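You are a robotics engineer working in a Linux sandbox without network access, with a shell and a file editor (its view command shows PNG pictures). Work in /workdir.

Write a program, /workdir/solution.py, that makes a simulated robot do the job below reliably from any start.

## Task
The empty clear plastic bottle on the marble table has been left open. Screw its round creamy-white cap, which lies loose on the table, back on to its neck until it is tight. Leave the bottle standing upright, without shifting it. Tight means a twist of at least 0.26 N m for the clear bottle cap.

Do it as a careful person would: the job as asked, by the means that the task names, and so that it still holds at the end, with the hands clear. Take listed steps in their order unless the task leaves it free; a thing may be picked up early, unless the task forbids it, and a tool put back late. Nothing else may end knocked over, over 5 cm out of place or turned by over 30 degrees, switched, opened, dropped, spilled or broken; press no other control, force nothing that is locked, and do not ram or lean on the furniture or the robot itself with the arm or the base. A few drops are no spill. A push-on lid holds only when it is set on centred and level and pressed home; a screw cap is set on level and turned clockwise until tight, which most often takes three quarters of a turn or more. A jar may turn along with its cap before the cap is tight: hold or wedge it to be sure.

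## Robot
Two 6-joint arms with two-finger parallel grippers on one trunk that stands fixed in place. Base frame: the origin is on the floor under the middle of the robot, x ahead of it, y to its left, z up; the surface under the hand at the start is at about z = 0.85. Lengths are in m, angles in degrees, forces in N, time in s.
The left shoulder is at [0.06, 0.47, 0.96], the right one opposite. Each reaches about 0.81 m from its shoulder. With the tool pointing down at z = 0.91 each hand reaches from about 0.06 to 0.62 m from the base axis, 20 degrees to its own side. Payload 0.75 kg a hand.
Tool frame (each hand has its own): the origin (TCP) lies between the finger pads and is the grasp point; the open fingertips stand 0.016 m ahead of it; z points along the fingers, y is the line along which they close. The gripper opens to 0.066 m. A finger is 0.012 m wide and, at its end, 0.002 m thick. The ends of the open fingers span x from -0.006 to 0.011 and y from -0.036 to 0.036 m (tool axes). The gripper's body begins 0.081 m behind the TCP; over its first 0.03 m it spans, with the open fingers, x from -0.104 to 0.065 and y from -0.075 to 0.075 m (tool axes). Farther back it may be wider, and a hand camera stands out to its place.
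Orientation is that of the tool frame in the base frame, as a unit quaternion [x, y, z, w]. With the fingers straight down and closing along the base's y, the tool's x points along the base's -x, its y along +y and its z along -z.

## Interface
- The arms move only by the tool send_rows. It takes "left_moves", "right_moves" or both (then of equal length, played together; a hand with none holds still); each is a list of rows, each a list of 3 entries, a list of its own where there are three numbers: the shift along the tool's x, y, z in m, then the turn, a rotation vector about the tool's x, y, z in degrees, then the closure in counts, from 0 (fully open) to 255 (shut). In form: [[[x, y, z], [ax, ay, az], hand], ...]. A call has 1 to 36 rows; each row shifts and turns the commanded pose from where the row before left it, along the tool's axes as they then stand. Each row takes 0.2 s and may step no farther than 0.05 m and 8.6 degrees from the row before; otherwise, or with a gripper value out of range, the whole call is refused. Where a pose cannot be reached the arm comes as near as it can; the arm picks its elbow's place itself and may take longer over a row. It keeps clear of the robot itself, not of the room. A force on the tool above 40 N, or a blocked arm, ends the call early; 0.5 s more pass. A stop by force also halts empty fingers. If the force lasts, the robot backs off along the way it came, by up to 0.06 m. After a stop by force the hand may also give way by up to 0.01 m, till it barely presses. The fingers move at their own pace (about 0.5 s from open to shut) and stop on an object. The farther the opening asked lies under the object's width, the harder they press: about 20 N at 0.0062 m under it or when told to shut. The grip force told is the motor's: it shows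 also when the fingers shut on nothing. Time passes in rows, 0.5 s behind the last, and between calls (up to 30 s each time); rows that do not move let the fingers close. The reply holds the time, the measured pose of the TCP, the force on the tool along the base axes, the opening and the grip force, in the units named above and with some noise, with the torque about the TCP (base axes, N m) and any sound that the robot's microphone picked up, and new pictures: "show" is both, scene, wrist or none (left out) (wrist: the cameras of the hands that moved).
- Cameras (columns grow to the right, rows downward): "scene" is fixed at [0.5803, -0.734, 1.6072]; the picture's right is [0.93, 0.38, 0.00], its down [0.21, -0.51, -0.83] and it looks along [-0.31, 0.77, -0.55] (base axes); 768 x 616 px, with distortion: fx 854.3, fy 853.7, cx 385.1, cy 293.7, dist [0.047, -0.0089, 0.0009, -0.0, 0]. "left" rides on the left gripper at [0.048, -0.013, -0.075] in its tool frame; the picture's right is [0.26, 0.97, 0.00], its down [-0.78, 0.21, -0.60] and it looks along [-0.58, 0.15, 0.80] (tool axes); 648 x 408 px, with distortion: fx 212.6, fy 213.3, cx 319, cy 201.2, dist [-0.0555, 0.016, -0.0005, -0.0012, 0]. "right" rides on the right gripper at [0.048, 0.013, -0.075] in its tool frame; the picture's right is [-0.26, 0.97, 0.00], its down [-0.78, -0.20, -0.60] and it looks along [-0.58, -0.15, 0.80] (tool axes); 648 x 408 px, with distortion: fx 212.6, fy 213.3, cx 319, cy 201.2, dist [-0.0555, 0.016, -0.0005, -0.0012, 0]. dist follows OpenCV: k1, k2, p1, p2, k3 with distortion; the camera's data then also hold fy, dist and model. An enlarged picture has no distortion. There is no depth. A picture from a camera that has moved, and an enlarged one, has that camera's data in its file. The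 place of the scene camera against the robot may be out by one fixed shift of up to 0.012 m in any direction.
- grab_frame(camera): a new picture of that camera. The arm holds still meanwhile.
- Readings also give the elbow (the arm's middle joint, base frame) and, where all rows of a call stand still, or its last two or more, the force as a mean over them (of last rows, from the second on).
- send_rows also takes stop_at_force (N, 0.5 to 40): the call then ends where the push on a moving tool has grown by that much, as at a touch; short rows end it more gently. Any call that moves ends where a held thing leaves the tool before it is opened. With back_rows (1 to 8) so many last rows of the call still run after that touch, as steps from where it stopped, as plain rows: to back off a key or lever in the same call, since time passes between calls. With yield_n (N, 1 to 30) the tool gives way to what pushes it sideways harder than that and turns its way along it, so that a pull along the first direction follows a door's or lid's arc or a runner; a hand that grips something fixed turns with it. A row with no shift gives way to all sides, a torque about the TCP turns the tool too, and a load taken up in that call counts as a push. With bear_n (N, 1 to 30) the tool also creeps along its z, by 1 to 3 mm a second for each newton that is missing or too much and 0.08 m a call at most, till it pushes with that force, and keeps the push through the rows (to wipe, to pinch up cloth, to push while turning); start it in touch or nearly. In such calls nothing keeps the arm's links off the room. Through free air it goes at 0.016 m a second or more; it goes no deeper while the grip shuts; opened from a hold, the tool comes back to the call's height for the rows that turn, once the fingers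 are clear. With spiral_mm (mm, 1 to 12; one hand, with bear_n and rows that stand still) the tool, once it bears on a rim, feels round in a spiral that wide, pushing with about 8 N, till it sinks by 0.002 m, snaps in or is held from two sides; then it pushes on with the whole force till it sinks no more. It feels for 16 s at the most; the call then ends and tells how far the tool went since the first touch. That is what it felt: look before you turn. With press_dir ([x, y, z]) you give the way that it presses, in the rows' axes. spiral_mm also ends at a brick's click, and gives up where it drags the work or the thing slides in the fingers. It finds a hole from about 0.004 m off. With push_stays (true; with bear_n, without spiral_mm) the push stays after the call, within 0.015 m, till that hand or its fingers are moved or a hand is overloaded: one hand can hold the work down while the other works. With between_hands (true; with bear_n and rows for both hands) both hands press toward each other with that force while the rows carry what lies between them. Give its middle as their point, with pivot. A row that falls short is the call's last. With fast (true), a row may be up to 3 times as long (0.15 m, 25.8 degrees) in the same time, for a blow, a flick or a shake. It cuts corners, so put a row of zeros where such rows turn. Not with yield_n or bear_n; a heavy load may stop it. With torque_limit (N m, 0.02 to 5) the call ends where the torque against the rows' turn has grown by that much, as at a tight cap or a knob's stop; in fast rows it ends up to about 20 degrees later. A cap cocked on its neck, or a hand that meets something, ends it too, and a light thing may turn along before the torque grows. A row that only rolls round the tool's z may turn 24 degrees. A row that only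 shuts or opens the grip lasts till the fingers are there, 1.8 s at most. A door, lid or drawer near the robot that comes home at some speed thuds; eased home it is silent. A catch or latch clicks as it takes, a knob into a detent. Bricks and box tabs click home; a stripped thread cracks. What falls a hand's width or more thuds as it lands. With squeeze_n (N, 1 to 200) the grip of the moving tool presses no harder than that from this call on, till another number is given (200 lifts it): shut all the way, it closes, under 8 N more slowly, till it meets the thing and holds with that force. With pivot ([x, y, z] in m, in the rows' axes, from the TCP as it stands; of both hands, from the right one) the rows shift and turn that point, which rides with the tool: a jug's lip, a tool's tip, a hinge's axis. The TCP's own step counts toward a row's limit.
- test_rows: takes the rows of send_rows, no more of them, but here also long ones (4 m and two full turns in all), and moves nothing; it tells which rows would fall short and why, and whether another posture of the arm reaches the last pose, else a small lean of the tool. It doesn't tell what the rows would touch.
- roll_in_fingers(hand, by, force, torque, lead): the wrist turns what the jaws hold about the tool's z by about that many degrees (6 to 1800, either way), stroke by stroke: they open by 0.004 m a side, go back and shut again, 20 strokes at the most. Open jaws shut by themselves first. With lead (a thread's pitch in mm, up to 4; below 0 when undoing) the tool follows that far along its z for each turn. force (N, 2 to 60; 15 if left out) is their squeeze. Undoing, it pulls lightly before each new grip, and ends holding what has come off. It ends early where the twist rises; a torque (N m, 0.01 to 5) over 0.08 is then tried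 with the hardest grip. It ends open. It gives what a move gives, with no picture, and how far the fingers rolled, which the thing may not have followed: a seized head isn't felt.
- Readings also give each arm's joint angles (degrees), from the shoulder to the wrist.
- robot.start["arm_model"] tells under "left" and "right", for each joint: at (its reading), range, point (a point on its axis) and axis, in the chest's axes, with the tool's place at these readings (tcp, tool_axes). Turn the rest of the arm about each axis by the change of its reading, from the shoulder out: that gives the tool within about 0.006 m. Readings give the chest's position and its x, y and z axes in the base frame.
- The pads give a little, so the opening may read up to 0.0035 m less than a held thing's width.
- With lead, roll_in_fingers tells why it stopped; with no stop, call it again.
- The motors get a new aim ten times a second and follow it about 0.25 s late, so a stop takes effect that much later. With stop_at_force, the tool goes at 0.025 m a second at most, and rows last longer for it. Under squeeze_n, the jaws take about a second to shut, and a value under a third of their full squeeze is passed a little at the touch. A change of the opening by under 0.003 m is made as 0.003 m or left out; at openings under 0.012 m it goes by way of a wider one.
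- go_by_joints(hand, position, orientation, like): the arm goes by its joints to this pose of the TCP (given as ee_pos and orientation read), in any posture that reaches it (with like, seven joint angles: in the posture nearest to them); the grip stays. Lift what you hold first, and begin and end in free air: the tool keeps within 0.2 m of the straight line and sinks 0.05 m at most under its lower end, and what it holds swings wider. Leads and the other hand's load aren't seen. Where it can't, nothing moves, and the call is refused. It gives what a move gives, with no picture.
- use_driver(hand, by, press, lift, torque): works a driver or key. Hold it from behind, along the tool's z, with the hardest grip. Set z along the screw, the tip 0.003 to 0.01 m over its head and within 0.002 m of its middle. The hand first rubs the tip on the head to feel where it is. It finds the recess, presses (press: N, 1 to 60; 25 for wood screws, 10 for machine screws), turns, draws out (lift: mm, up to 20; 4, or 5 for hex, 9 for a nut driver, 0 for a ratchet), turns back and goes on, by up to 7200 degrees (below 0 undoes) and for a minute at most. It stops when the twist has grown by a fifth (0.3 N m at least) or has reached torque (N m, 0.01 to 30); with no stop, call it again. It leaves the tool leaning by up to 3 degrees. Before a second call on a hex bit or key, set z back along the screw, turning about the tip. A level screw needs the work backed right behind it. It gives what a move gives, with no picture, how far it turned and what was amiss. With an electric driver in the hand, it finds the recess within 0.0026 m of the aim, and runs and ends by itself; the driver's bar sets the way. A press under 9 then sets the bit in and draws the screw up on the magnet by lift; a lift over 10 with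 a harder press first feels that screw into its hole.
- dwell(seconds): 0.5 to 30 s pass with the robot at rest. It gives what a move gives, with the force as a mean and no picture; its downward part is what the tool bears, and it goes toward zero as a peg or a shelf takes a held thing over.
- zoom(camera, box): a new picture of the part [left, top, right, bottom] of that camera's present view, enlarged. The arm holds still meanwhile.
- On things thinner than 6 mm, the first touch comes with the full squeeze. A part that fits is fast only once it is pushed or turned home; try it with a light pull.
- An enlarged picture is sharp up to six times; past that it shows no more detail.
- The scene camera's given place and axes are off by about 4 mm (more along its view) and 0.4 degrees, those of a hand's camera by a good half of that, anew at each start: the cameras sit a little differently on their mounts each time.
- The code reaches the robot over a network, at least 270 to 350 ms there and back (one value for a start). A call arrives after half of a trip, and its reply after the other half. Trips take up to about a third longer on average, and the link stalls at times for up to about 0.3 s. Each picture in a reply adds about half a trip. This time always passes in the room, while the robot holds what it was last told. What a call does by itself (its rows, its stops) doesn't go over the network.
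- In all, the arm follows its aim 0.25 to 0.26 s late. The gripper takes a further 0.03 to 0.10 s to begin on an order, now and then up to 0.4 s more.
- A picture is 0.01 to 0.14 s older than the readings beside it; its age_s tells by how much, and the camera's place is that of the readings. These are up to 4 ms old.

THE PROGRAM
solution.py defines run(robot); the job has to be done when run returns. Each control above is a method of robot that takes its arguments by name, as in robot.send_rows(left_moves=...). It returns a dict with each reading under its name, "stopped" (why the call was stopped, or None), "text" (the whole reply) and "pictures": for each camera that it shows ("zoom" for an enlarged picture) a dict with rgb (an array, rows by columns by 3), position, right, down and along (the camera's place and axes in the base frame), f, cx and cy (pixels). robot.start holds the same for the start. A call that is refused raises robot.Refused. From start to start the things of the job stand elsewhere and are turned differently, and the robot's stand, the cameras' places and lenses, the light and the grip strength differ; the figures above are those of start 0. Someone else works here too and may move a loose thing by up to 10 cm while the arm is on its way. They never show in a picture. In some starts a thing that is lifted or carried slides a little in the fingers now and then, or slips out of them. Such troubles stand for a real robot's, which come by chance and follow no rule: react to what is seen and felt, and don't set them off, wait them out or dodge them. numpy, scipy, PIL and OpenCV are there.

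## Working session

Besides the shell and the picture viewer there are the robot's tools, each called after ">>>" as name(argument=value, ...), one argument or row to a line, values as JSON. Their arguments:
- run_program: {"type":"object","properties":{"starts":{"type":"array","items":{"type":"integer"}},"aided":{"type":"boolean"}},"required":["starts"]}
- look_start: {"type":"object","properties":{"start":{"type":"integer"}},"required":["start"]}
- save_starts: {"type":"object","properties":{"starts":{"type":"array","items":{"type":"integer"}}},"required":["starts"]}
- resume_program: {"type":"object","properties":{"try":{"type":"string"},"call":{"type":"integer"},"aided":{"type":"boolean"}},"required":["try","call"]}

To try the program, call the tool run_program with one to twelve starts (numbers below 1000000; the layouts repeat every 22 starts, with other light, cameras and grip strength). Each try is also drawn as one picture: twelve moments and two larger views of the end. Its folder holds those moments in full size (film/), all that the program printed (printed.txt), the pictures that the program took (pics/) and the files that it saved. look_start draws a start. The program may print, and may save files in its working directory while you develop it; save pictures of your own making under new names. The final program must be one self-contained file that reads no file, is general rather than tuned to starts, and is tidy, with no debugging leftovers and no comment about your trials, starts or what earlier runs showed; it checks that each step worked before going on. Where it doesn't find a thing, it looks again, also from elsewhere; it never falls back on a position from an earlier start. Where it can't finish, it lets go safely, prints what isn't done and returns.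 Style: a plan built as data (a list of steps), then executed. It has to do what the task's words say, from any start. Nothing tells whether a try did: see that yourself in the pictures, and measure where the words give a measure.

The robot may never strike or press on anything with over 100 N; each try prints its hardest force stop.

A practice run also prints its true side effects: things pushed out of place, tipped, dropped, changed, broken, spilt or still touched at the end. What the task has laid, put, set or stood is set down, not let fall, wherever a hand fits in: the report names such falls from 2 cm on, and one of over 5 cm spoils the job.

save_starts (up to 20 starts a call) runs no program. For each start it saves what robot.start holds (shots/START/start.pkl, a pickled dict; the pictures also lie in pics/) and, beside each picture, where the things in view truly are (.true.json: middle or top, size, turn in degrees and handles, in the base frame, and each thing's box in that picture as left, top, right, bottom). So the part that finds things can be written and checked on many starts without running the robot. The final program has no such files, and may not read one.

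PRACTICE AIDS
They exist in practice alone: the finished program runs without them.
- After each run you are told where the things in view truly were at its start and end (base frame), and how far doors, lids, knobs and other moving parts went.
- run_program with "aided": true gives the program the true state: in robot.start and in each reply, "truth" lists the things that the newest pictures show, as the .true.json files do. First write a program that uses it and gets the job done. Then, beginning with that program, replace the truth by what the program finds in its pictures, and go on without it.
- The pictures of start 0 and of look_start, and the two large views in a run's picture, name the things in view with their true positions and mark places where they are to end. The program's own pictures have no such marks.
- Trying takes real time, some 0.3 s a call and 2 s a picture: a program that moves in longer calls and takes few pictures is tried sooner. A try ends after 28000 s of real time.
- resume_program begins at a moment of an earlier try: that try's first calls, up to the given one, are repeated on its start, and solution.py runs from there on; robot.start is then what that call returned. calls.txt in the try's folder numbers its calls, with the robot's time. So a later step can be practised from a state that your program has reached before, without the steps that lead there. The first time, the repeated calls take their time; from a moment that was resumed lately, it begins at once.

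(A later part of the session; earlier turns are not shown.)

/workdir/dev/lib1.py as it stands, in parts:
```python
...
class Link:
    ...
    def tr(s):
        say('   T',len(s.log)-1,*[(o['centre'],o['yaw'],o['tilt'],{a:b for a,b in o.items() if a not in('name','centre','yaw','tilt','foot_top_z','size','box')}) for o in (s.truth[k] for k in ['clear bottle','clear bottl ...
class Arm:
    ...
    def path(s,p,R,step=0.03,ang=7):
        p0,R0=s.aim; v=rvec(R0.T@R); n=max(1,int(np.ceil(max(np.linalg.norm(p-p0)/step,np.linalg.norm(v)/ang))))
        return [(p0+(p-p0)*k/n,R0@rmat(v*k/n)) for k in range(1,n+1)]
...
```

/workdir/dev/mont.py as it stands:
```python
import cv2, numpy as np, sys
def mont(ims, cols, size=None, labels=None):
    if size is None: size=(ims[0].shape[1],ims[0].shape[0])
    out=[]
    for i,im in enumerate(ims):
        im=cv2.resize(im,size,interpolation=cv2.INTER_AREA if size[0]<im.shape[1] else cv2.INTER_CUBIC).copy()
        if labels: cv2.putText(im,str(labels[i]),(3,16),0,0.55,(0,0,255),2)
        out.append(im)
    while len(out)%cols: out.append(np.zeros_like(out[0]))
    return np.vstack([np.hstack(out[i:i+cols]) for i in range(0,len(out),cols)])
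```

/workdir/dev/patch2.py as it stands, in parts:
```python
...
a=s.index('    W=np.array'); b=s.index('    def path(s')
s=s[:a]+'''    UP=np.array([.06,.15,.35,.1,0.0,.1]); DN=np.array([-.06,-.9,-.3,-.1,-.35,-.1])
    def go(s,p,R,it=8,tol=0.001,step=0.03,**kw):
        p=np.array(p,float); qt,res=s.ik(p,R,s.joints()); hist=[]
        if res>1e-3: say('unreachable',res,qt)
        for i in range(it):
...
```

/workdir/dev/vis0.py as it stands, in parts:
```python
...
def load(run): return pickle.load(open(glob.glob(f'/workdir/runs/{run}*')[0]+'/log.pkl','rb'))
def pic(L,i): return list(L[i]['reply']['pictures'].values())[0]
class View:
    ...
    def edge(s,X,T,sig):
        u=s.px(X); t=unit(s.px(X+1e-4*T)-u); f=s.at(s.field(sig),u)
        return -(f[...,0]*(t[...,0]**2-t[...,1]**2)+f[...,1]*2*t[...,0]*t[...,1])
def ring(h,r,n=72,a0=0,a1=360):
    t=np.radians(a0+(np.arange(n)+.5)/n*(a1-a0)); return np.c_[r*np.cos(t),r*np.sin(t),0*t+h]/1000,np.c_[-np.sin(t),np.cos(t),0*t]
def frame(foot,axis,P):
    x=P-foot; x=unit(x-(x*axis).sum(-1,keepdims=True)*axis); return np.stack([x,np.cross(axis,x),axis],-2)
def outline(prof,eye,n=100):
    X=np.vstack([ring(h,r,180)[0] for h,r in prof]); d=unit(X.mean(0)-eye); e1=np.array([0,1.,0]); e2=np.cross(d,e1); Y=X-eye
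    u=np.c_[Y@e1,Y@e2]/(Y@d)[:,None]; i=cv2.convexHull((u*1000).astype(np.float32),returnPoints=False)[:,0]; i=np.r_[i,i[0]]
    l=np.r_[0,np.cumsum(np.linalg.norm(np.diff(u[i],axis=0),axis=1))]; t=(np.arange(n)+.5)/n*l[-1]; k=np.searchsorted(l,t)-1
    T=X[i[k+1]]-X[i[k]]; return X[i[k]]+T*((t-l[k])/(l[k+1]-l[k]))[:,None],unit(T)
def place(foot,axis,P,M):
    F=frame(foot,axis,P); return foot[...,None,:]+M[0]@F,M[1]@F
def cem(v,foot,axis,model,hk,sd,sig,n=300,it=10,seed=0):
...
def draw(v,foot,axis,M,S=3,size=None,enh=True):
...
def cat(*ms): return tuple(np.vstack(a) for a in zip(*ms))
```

```bash
cd /workdir; cat > dev/idx.py <<'E'
import sys; sys.path.insert(0,'dev')
from vis0 import *
for s in (1,2,3,4,5,7,10,14,15,20):
    L=pickle.load(open(f'runs/010_start{s}/log.pkl','rb'))
    print(s,[(i,e['kw']['camera'][0]) for i,e in enumerate(L) if e['name']=='zoom'])
E
python dev/idx.py; cat > dev/show2.py <<'E'
import sys; sys.path.insert(0,'dev')
from vis0 import *
from mont import mont
ks=[int(a) for a in sys.argv[1].split(',')]; ss=[int(a) for a in sys.argv[2].split(',')]; w=int(sys.argv[3]); cols=int(sys.argv[4])
ims=[];lab=[]
for s in ss:
    L=pickle.load(open(f'runs/010_start{s}/log.pkl','rb')); z=[i for i,e in enumerate(L) if e['name']=='zoom']
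    for k in ks:
        im=pic(L,z[k])['rgb'][...,::-1]; H,W=im.shape[:2]; im=im[:,(W-H)//2:(W+H)//2]
        ims.append(cv2.resize(np.ascontiguousarray(im),(w,w),interpolation=cv2.INTER_AREA)); lab.append(f'{s}:{z[k]}')
cv2.imwrite('view/a.png',mont(ims,cols,None,lab))
E
python dev/show2.py 0 1,2,3,4,5,7,10,14,15,20 380 5
```

```text
1 [(2, 's'), (4, 's'), (9, 'r'), (14, 'r'), (18, 'r'), (23, 'r'), (26, 'r'), (29, 'r'), (35, 'r'), (43, 'l'), (53, 'l'), (55, 'r'), (62, 'l'), (65, 'l'), (67, 'r')]
2 [(2, 's'), (4, 's'), (9, 'r'), (14, 'r'), (18, 'r'), (23, 'r'), (26, 'r'), (29, 'r'), (33, 'r'), (44, 'l'), (54, 'l'), (56, 'r'), (59, 'l'), (62, 'l'), (64, 'r')]
3 [(2, 's'), (4, 's'), (9, 'r'), (12, 'r'), (16, 'r'), (19, 'r'), (22, 'r'), (27, 'r'), (32, 'l'), (41, 'l'), (43, 'r'), (53, 'l'), (56, 'l'), (58, 'r')]
4 [(2, 's'), (4, 's'), (9, 'l'), (12, 'l'), (20, 'l'), (23, 'l'), (26, 'l'), (33, 'l'), (41, 'r'), (48, 'r'), (50, 'l'), (57, 'r'), (60, 'r'), (62, 'l')]
5 [(2, 's'), (4, 's'), (9, 'r'), (12, 'r'), (20, 'r'), (23, 'r'), (26, 'r'), (31, 'r'), (36, 'l'), (45, 'l'), (47, 'r'), (55, 'l'), (58, 'l'), (60, 'r')]
7 [(2, 's'), (4, 's'), (9, 'r'), (14, 'r'), (18, 'r'), (26, 'r'), (29, 'r'), (32, 'r'), (37, 'r'), (42, 'l'), (52, 'l'), (54, 'r'), (57, 'l'), (60, 'l'), (62, 'r')]
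10 [(2, 's'), (4, 's'), (9, 'l'), (12, 'l'), (20, 'l'), (23, 'l'), (26, 'l'), (34, 'l'), (39, 'r'), (44, 'r'), (46, 'l'), (56, 'r'), (59, 'r'), (61, 'l')]
14 [(2, 's'), (4, 's'), (9, 'r'), (14, 'r'), (18, 'r'), (22, 'r'), (25, 'r'), (28, 'r'), (34, 'r'), (39, 'l'), (43, 'l'), (45, 'r'), (52, 'l'), (55, 'l'), (57, 'r')]
15 [(2, 's'), (4, 's'), (9, 'r'), (12, 'r'), (20, 'r'), (23, 'r'), (26, 'r'), (33, 'r'), (40, 'l'), (49, 'l'), (51, 'r'), (57, 'l'), (60, 'l'), (62, 'r')]
20 [(2, 's'), (4, 's'), (9, 'l'), (12, 'l'), (20, 'l'), (23, 'l'), (26, 'l'), (34, 'l'), (43, 'r'), (52, 'r'), (54, 'l'), (59, 'r'), (62, 'r'), (64, 'l')]
```

View /workdir/view/a.png

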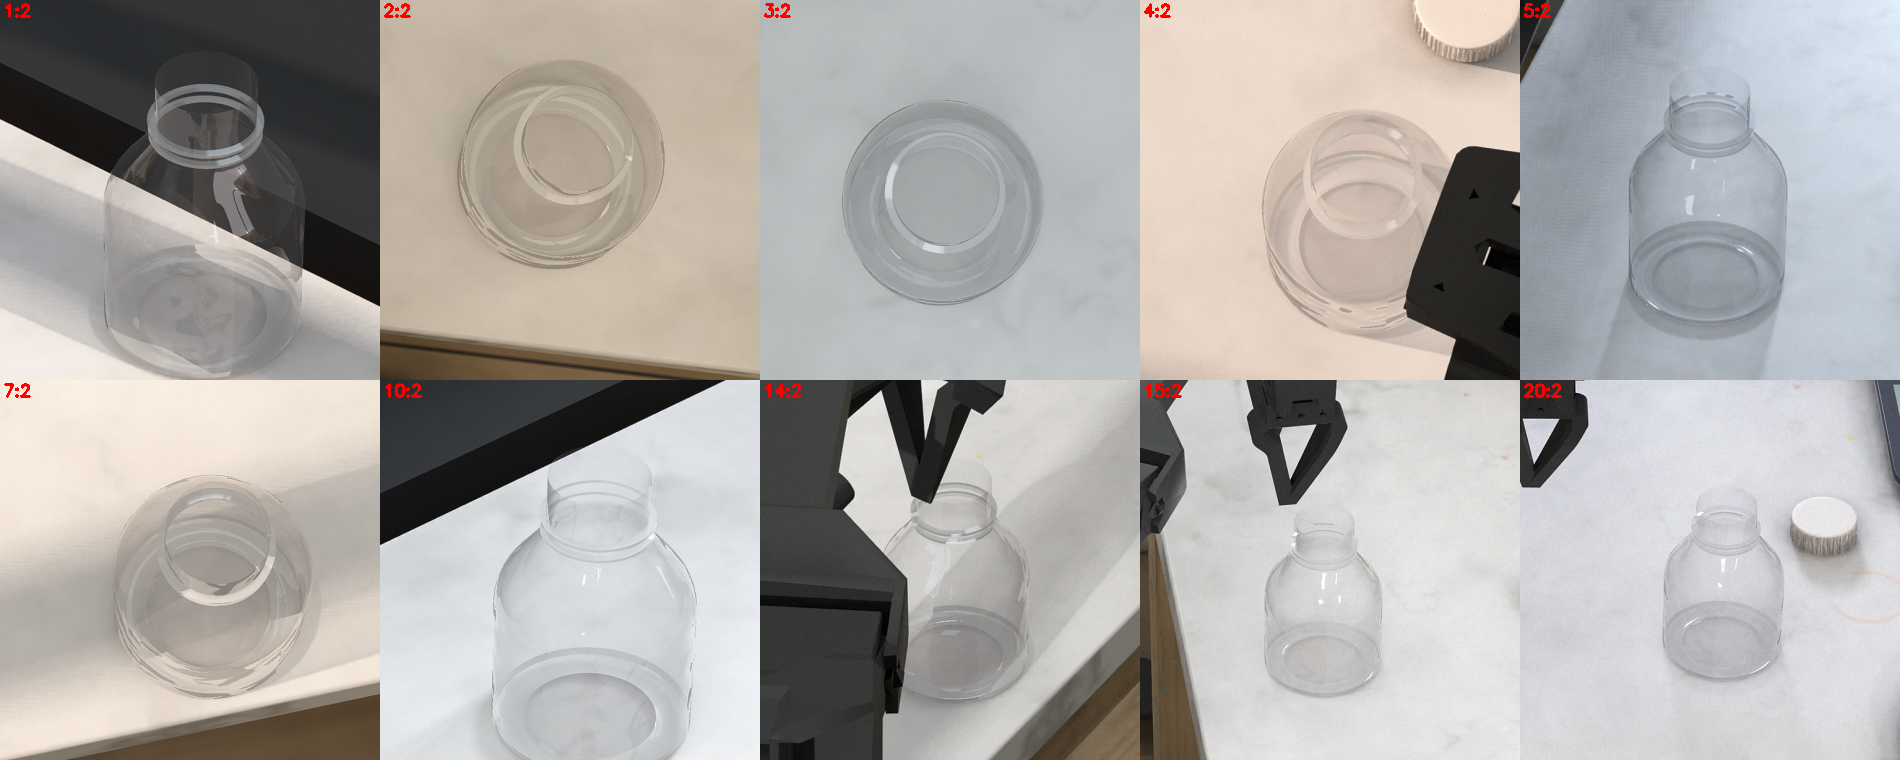

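```bash
cd /workdir; python dev/show2.py=1 2>/dev/null; python dev/show2.py -10,-7,-4,-1,-3 1,3,4,10,15 380 5
```

```text
(no output)
```

View /workdir/view/a.png

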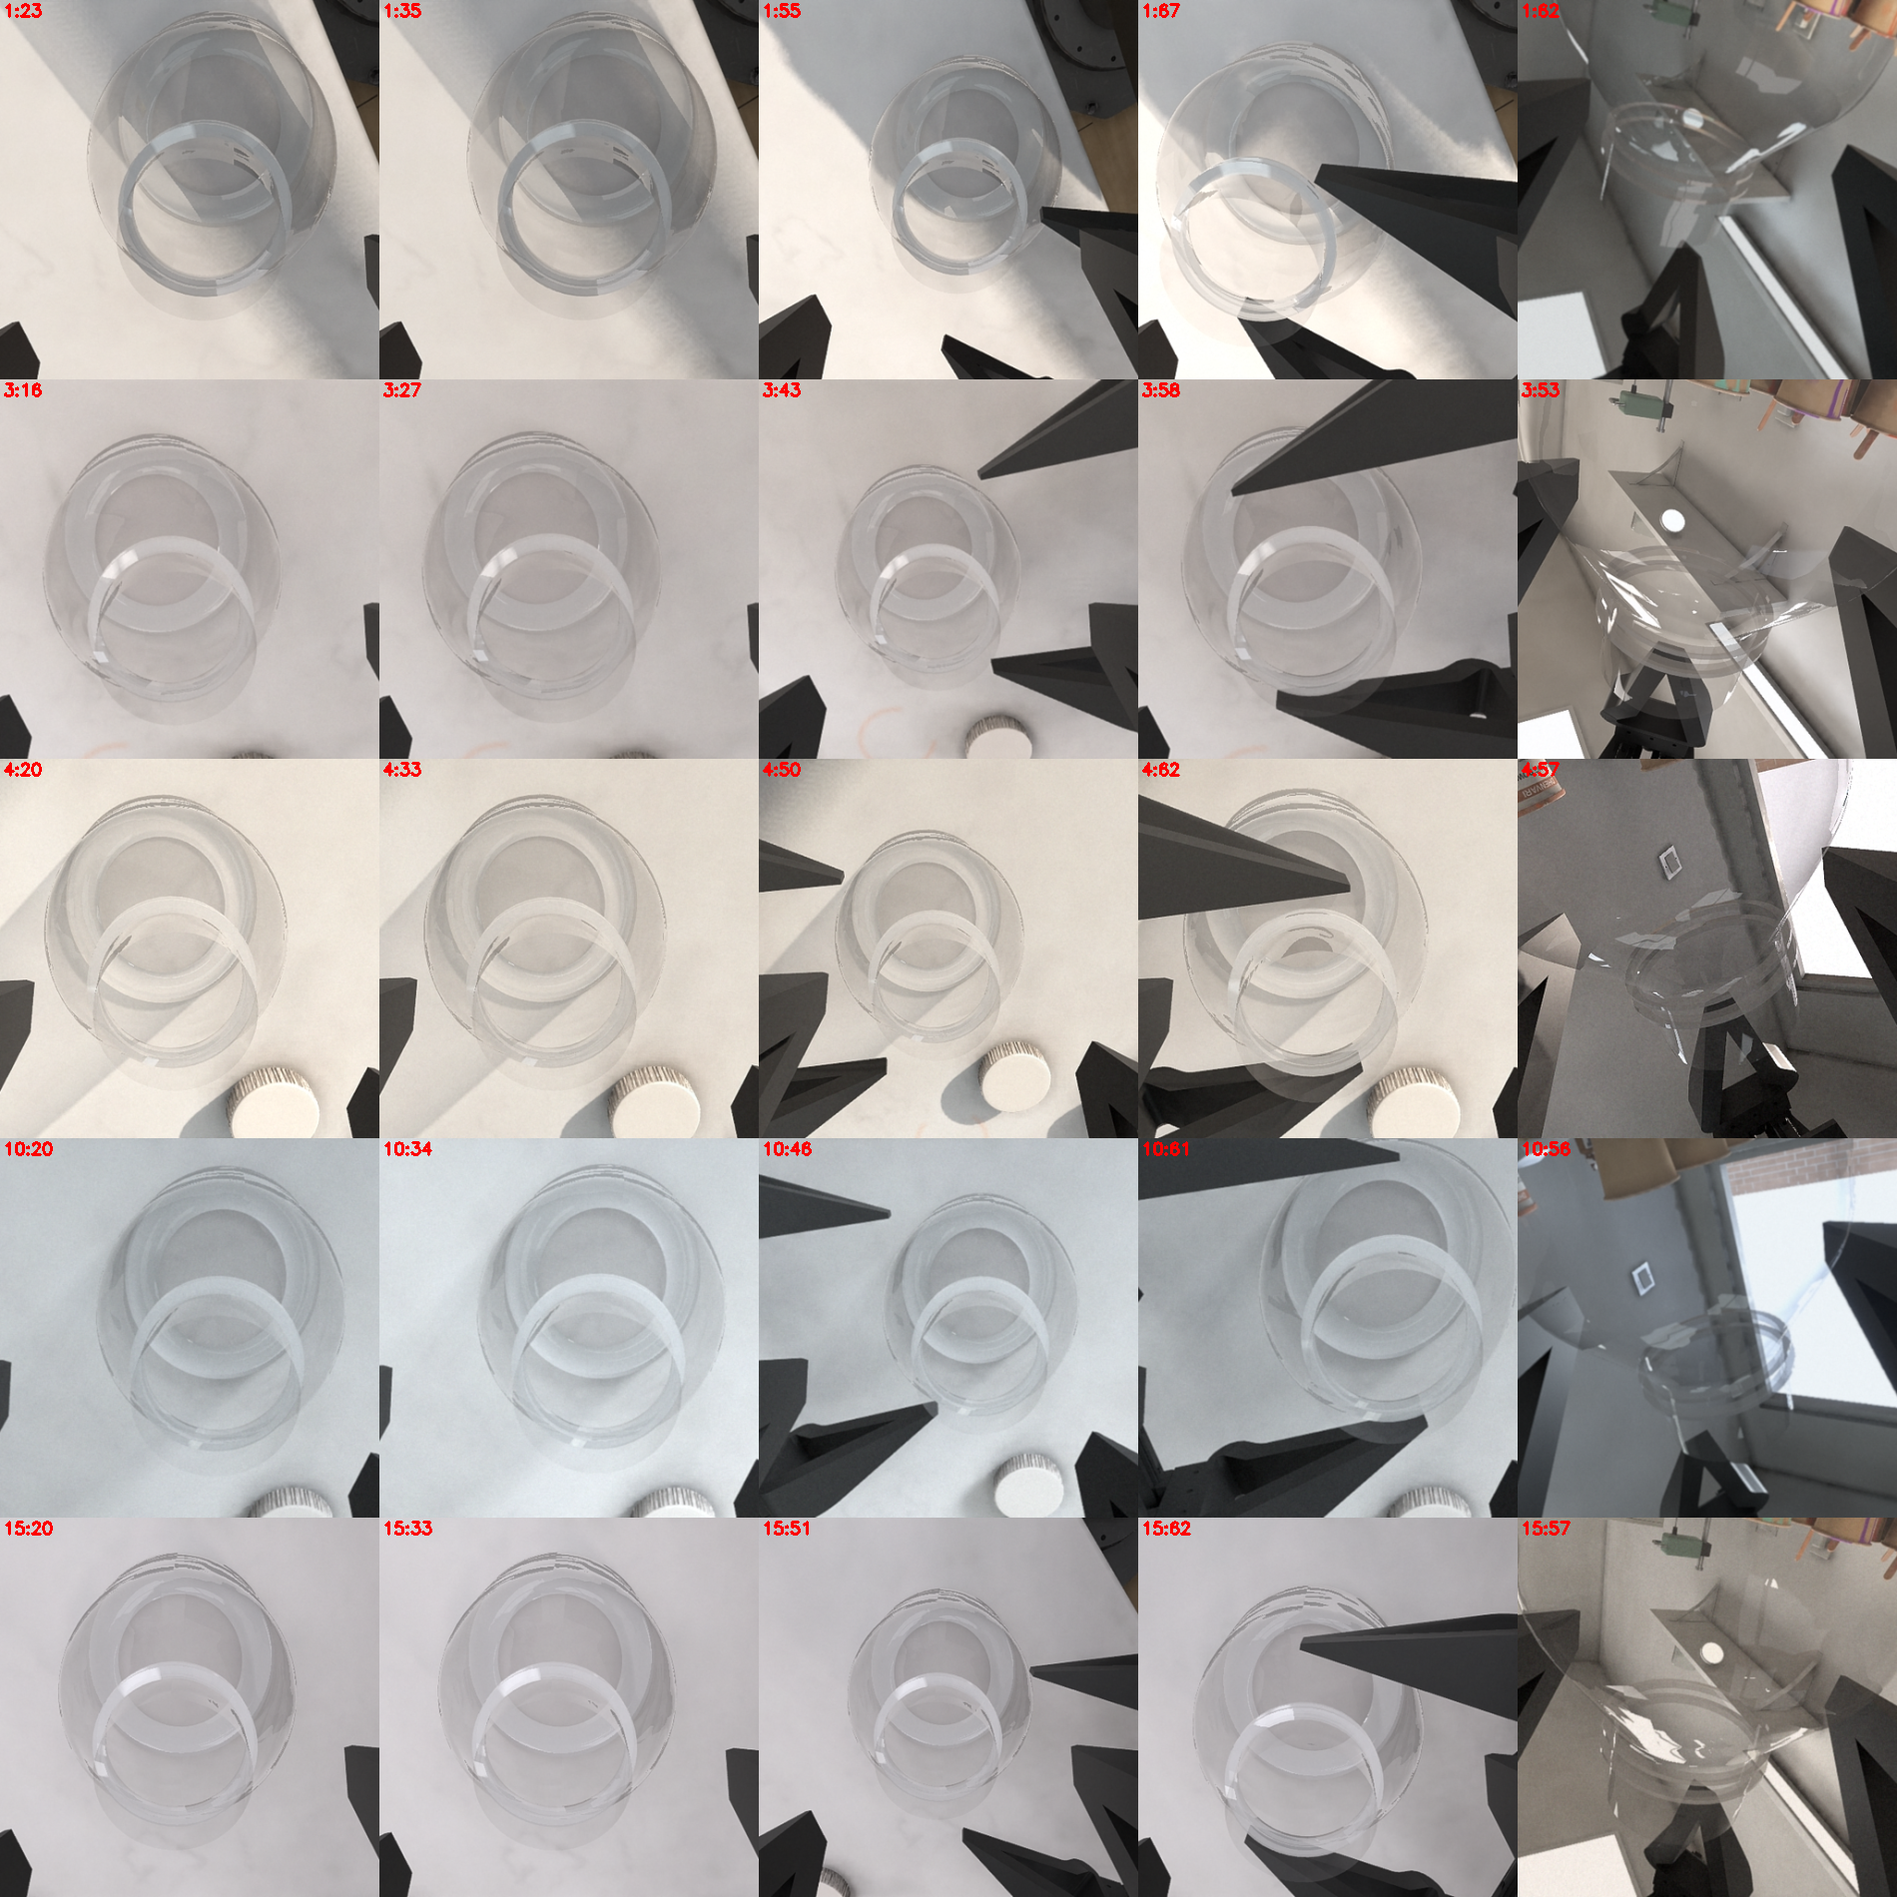

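```bash
cd /workdir; cat > dev/an6.py <<'E'
import sys; sys.path.insert(0,'dev')
from vis0 import *
from mont import mont
PROF=[(0,33),(2,35.5),(5,37),(58,37),(62,36),(66,34),(89,19)]
def model(eye): return cat(outline(PROF,eye),ring(96,21.2,50),ring(90.5,21.2,50),ring(96,18.5,50),ring(112,18.5,30,90,270))
ims=[]; out=[]
hs=np.arange(-3,118,.5); rs=np.arange(12,40,.25)
acc=[]
for s in (1,2,3,4,5,7,10,14,15,20):
    L=pickle.load(open(f'runs/010_start{s}/log.pkl','rb')); v=View(pic(L,2)); B=np.array(L[0]['truth']['clear bottle']['centre'])-0.056*Z
    best=None
    for seed in range(5):
        f,a,sc=cem(v,B,Z,model,0.06,[.008,.008,1e-5,1e-5,1e-5],3,600,8,seed)
        f,a,sc=cem(v,f,Z,model,0.06,[.001,.001,1e-5,1e-5,1e-5],1.5)
        if best is None or sc>best[2]: best=f,a,sc
    f,a,sc=best; print(s,(f-B)*1000,sc,v.P,np.linalg.norm(v.P-B)); out.append((v.c,f,a))
    ims.append(draw(v,f,a,model(frame(f,a,v.P)@(v.P-f)),size=380))
    A=np.array([[v.edge(*place(f,Z,v.P,ring(h,r)),1.0).mean() for r in rs] for h in hs]); acc.append(A)
pickle.dump(out,open('/tmp/sfits.pkl','wb'))
cv2.imwrite('view/a.png',mont(ims,5))
acc.append(np.mean(acc,0)*1.5)
cv2.imwrite('view/b.png',mont([cv2.applyColorMap(np.clip(A[::-1]*500,0,255).astype(np.uint8),cv2.COLORMAP_INFERNO) for A in acc],11,(168,726)))
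from scipy.ndimage import maximum_filter
A=acc[-1]/1.5
for i,j in sorted(zip(*np.where((A==maximum_filter(A,5))&(A>0.13))),key=lambda t:-A[t]): print(hs[i],rs[j],A[i,j].round(2))
E
time python dev/an6.py
```

```text
1 [-0.0646  5.2606 -3.7567] 0.7051038261025812 [0.9685 0.5018 1.6275] 1.1685026914817098
2 [11.5608  4.3849  1.0898] 0.7782401663162383 [ 0.181 -0.015  1.775] 0.9337210504213771
3 [-1.41   -3.8211 -0.2881] 0.8600399783612683 [ 0.4289 -0.1945  1.7081] 0.8604551528115802
4 [ -2.339  -11.9457  -1.5396] 0.4953265531433634 [0.1631 0.0113 1.7033] 0.8790286627863736
5 [-1.7424  0.9666  1.7111] 0.6234222568535366 [ 0.6333 -1.1839  1.8288] 1.5074413885786737
7 [-2.0926 -7.508   0.0967] 0.6299662961621101 [ 0.1079 -0.0753  1.7384] 0.9140605341004501
10 [10.2724  2.0631 -8.1315] 0.5196330333995686 [ 0.9868 -0.5272  1.5599] 1.1112701246771644
14 [-0.9851 -0.5435 -0.1085] 0.40005302393920134 [-0.366   0.9571  1.8794] 1.6059677362886216
15 [ -6.2242  -7.0712 -10.5948] 0.41497038938940106 [ 0.0348 -1.6086  2.125 ] 2.045688637109763
20 [ 8.1908 -2.1607 -1.6102] 0.5176595851659728 [ 0.2469 -1.4993  2.155 ] 1.9962137911556466
95.5 21.25 0.64
90.5 20.75 0.56
5.0 37.0 0.54
92.5 18.25 0.54
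112.5 18.5 0.54
96.0 18.5 0.53
1.5 36.5 0.49
3.0 24.25 0.47
89.0 18.5 0.45
87.5 18.75 0.43
57.0 37.25 0.41
59.0 37.0 0.41
62.5 36.0 0.41
53.0 37.0 0.38
-3.0 28.0 0.34
49.5 37.25 0.34
-2.5 30.0 0.33
8.0 33.75 0.33
-3.0 32.0 0.32
0.5 31.75 0.32
0.0 27.0 0.32
3.5 30.0 0.3
10.0 32.0 0.3
7.5 29.75 0.29
7.5 30.5 0.29
17.5 37.25 0.28
10.0 31.0 0.28
8.5 28.75 0.26
12.0 29.0 0.26
105.0 18.75 0.26
103.5 18.75 0.26
4.0 27.0 0.25
55.0 32.5 0.24
40.5 37.5 0.24
62.0 34.0 0.24
52.0 33.5 0.24
57.5 33.75 0.23
25.0 37.25 0.23
38.5 37.5 0.22
52.0 31.0 0.22
49.0 33.25 0.22
28.0 37.25 0.22
21.0 36.0 0.22
53.0 32.0 0.22
52.0 30.0 0.22
22.5 35.0 0.22
21.0 35.0 0.22
14.0 26.5 0.21
54.0 30.5 0.21
15.5 24.5 0.21
88.0 13.5 0.21
10.0 26.75 0.2
58.5 30.25 0.2
47.5 31.25 0.2
35.5 37.25 0.2
33.5 37.25 0.2
86.0 12.25 0.2
38.0 36.0 0.19
55.0 29.0 0.19
53.0 26.25 0.19
55.0 26.25 0.19
56.5 27.5 0.18
57.0 25.75 0.18
17.0 30.0 0.18
56.5 22.25 0.18
53.5 28.25 0.18
58.5 27.0 0.18
110.0 21.5 0.18
106.5 20.0 0.18
54.0 24.5 0.18
41.5 25.25 0.18
17.5 22.75 0.18
67.0 32.0 0.18
48.0 29.0 0.18
70.5 31.25 0.18
56.5 24.75 0.18
60.5 26.25 0.18
28.5 35.25 0.18
58.5 28.0 0.18
65.0 17.25 0.18
61.5 27.0 0.17
51.0 25.75 0.17
63.5 30.5 0.17
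104.0 20.25 0.17
17.0 32.25 0.17
50.0 24.0 0.17
45.0 24.75 0.17
31.0 35.0 0.17
64.5 32.0 0.17
75.0 34.0 0.17
61.0 24.5 0.17
62.5 14.25 0.17
18.5 28.75 0.17
116.0 14.5 0.16
59.0 24.5 0.16
115.5 15.25 0.16
63.0 19.75 0.16
70.5 26.25 0.16
85.0 22.0 0.16
60.5 28.5 0.16
78.5 35.0 0.16
46.5 25.75 0.16
66.5 30.0 0.16
61.0 16.75 0.16
101.5 29.25 0.16
33.0 35.5 0.16
67.0 18.5 0.16
66.5 20.0 0.16
80.5 33.25 0.16
60.0 19.75 0.16
69.0 16.0 0.16
72.5 26.0 0.16
27.5 33.75 0.16
102.0 28.5 0.16
42.0 32.0 0.16
77.0 26.5 0.15
62.0 21.0 0.15
73.5 27.25 0.15
19.0 27.0 0.15
116.0 21.75 0.15
104.5 28.5 0.15
75.0 28.5 0.15
103.5 31.0 0.15
64.5 18.5 0.15
103.5 27.25 0.15
60.0 22.0 0.15
38.5 25.5 0.15
65.5 15.5 0.15
67.0 15.75 0.15
7.5 18.5 0.15
98.5 24.5 0.15
68.0 15.0 0.15
57.5 20.5 0.15
108.5 23.0 0.15
39.0 33.25 0.15
107.5 21.5 0.15
41.5 33.25 0.14
77.5 36.75 0.14
43.5 23.5 0.14
35.5 32.5 0.14
68.5 29.0 0.14
97.5 12.0 0.14
73.5 24.75 0.14
62.5 23.25 0.14
65.5 25.0 0.14
99.5 27.0 0.14
77.5 21.75 0.14
66.5 26.5 0.14
19.5 32.0 0.14
45.0 27.25 0.14
35.5 34.25 0.14
117.5 22.0 0.14
73.0 24.0 0.14
68.5 27.0 0.14
67.5 14.25 0.14
64.0 21.25 0.14
32.0 33.75 0.14
43.0 27.25 0.14
43.5 29.0 0.14
68.5 26.25 0.14
75.5 32.5 0.14
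100.0 26.0 0.14
83.0 24.25 0.14
102.5 32.0 0.14
68.0 13.25 0.14
98.5 25.5 0.14
40.5 23.5 0.14
39.5 31.0 0.13
76.0 38.5 0.13
42.0 23.75 0.13
82.0 25.5 0.13
81.5 30.75 0.13
61.5 18.0 0.13
102.0 25.5 0.13
84.0 29.0 0.13
real	0m28.402s
user	0m28.588s
sys	0m0.236s
```

View /workdir/view/a.png

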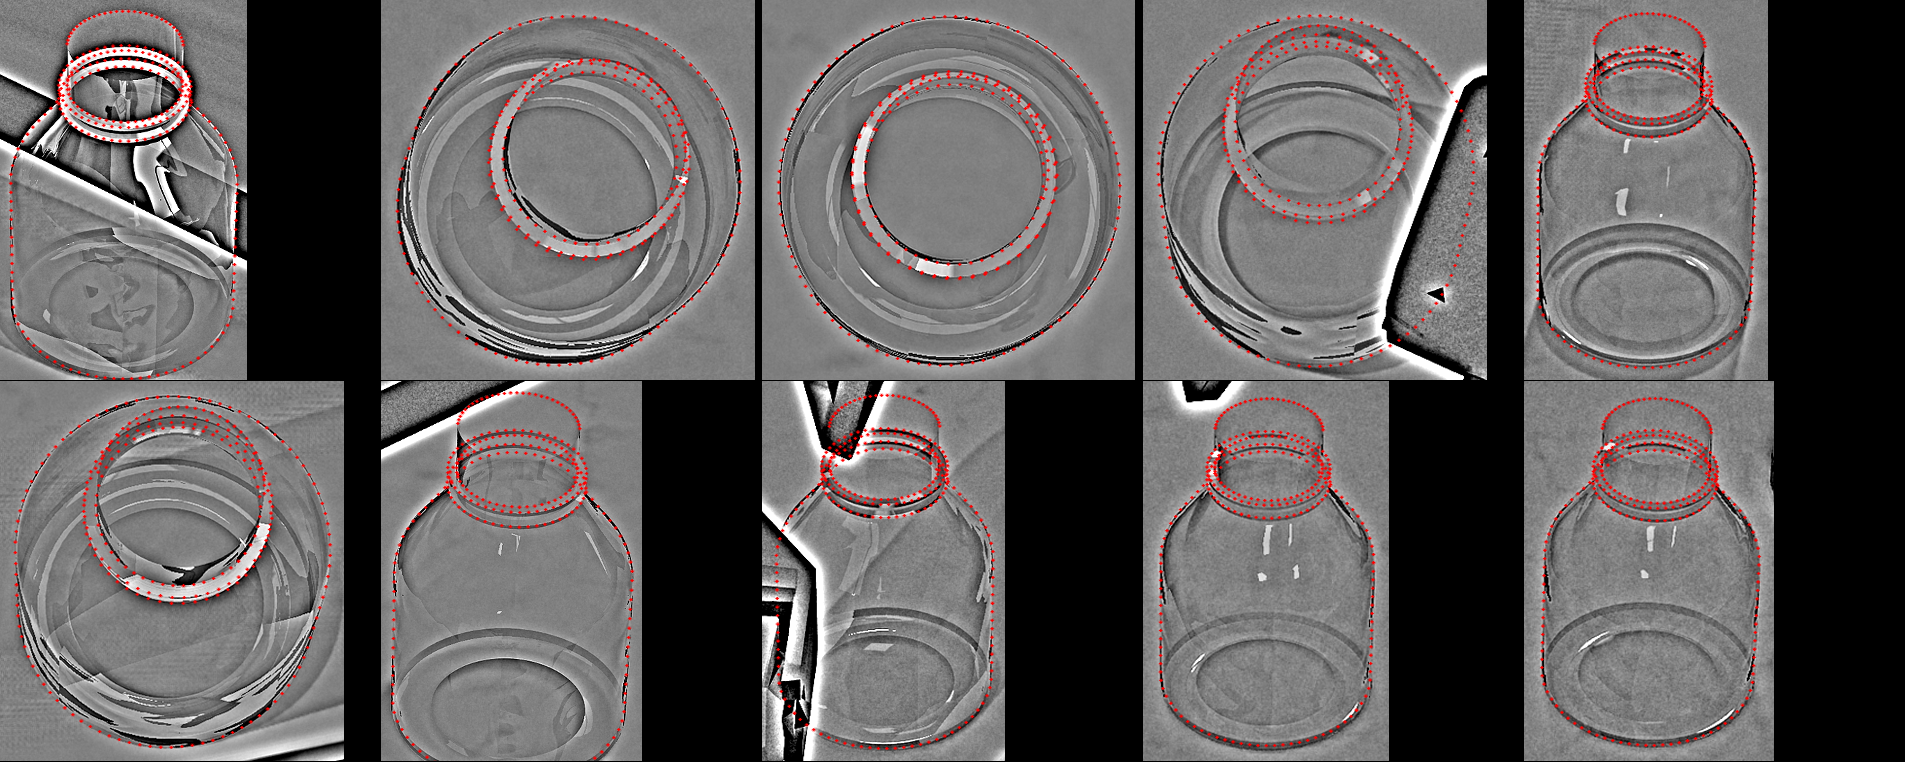

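```bash
cd /workdir; python dev/show2.py 1,2,3 1,2,3,4,5,7,10,14,15,20 300 6
```

```text
(no output)
```

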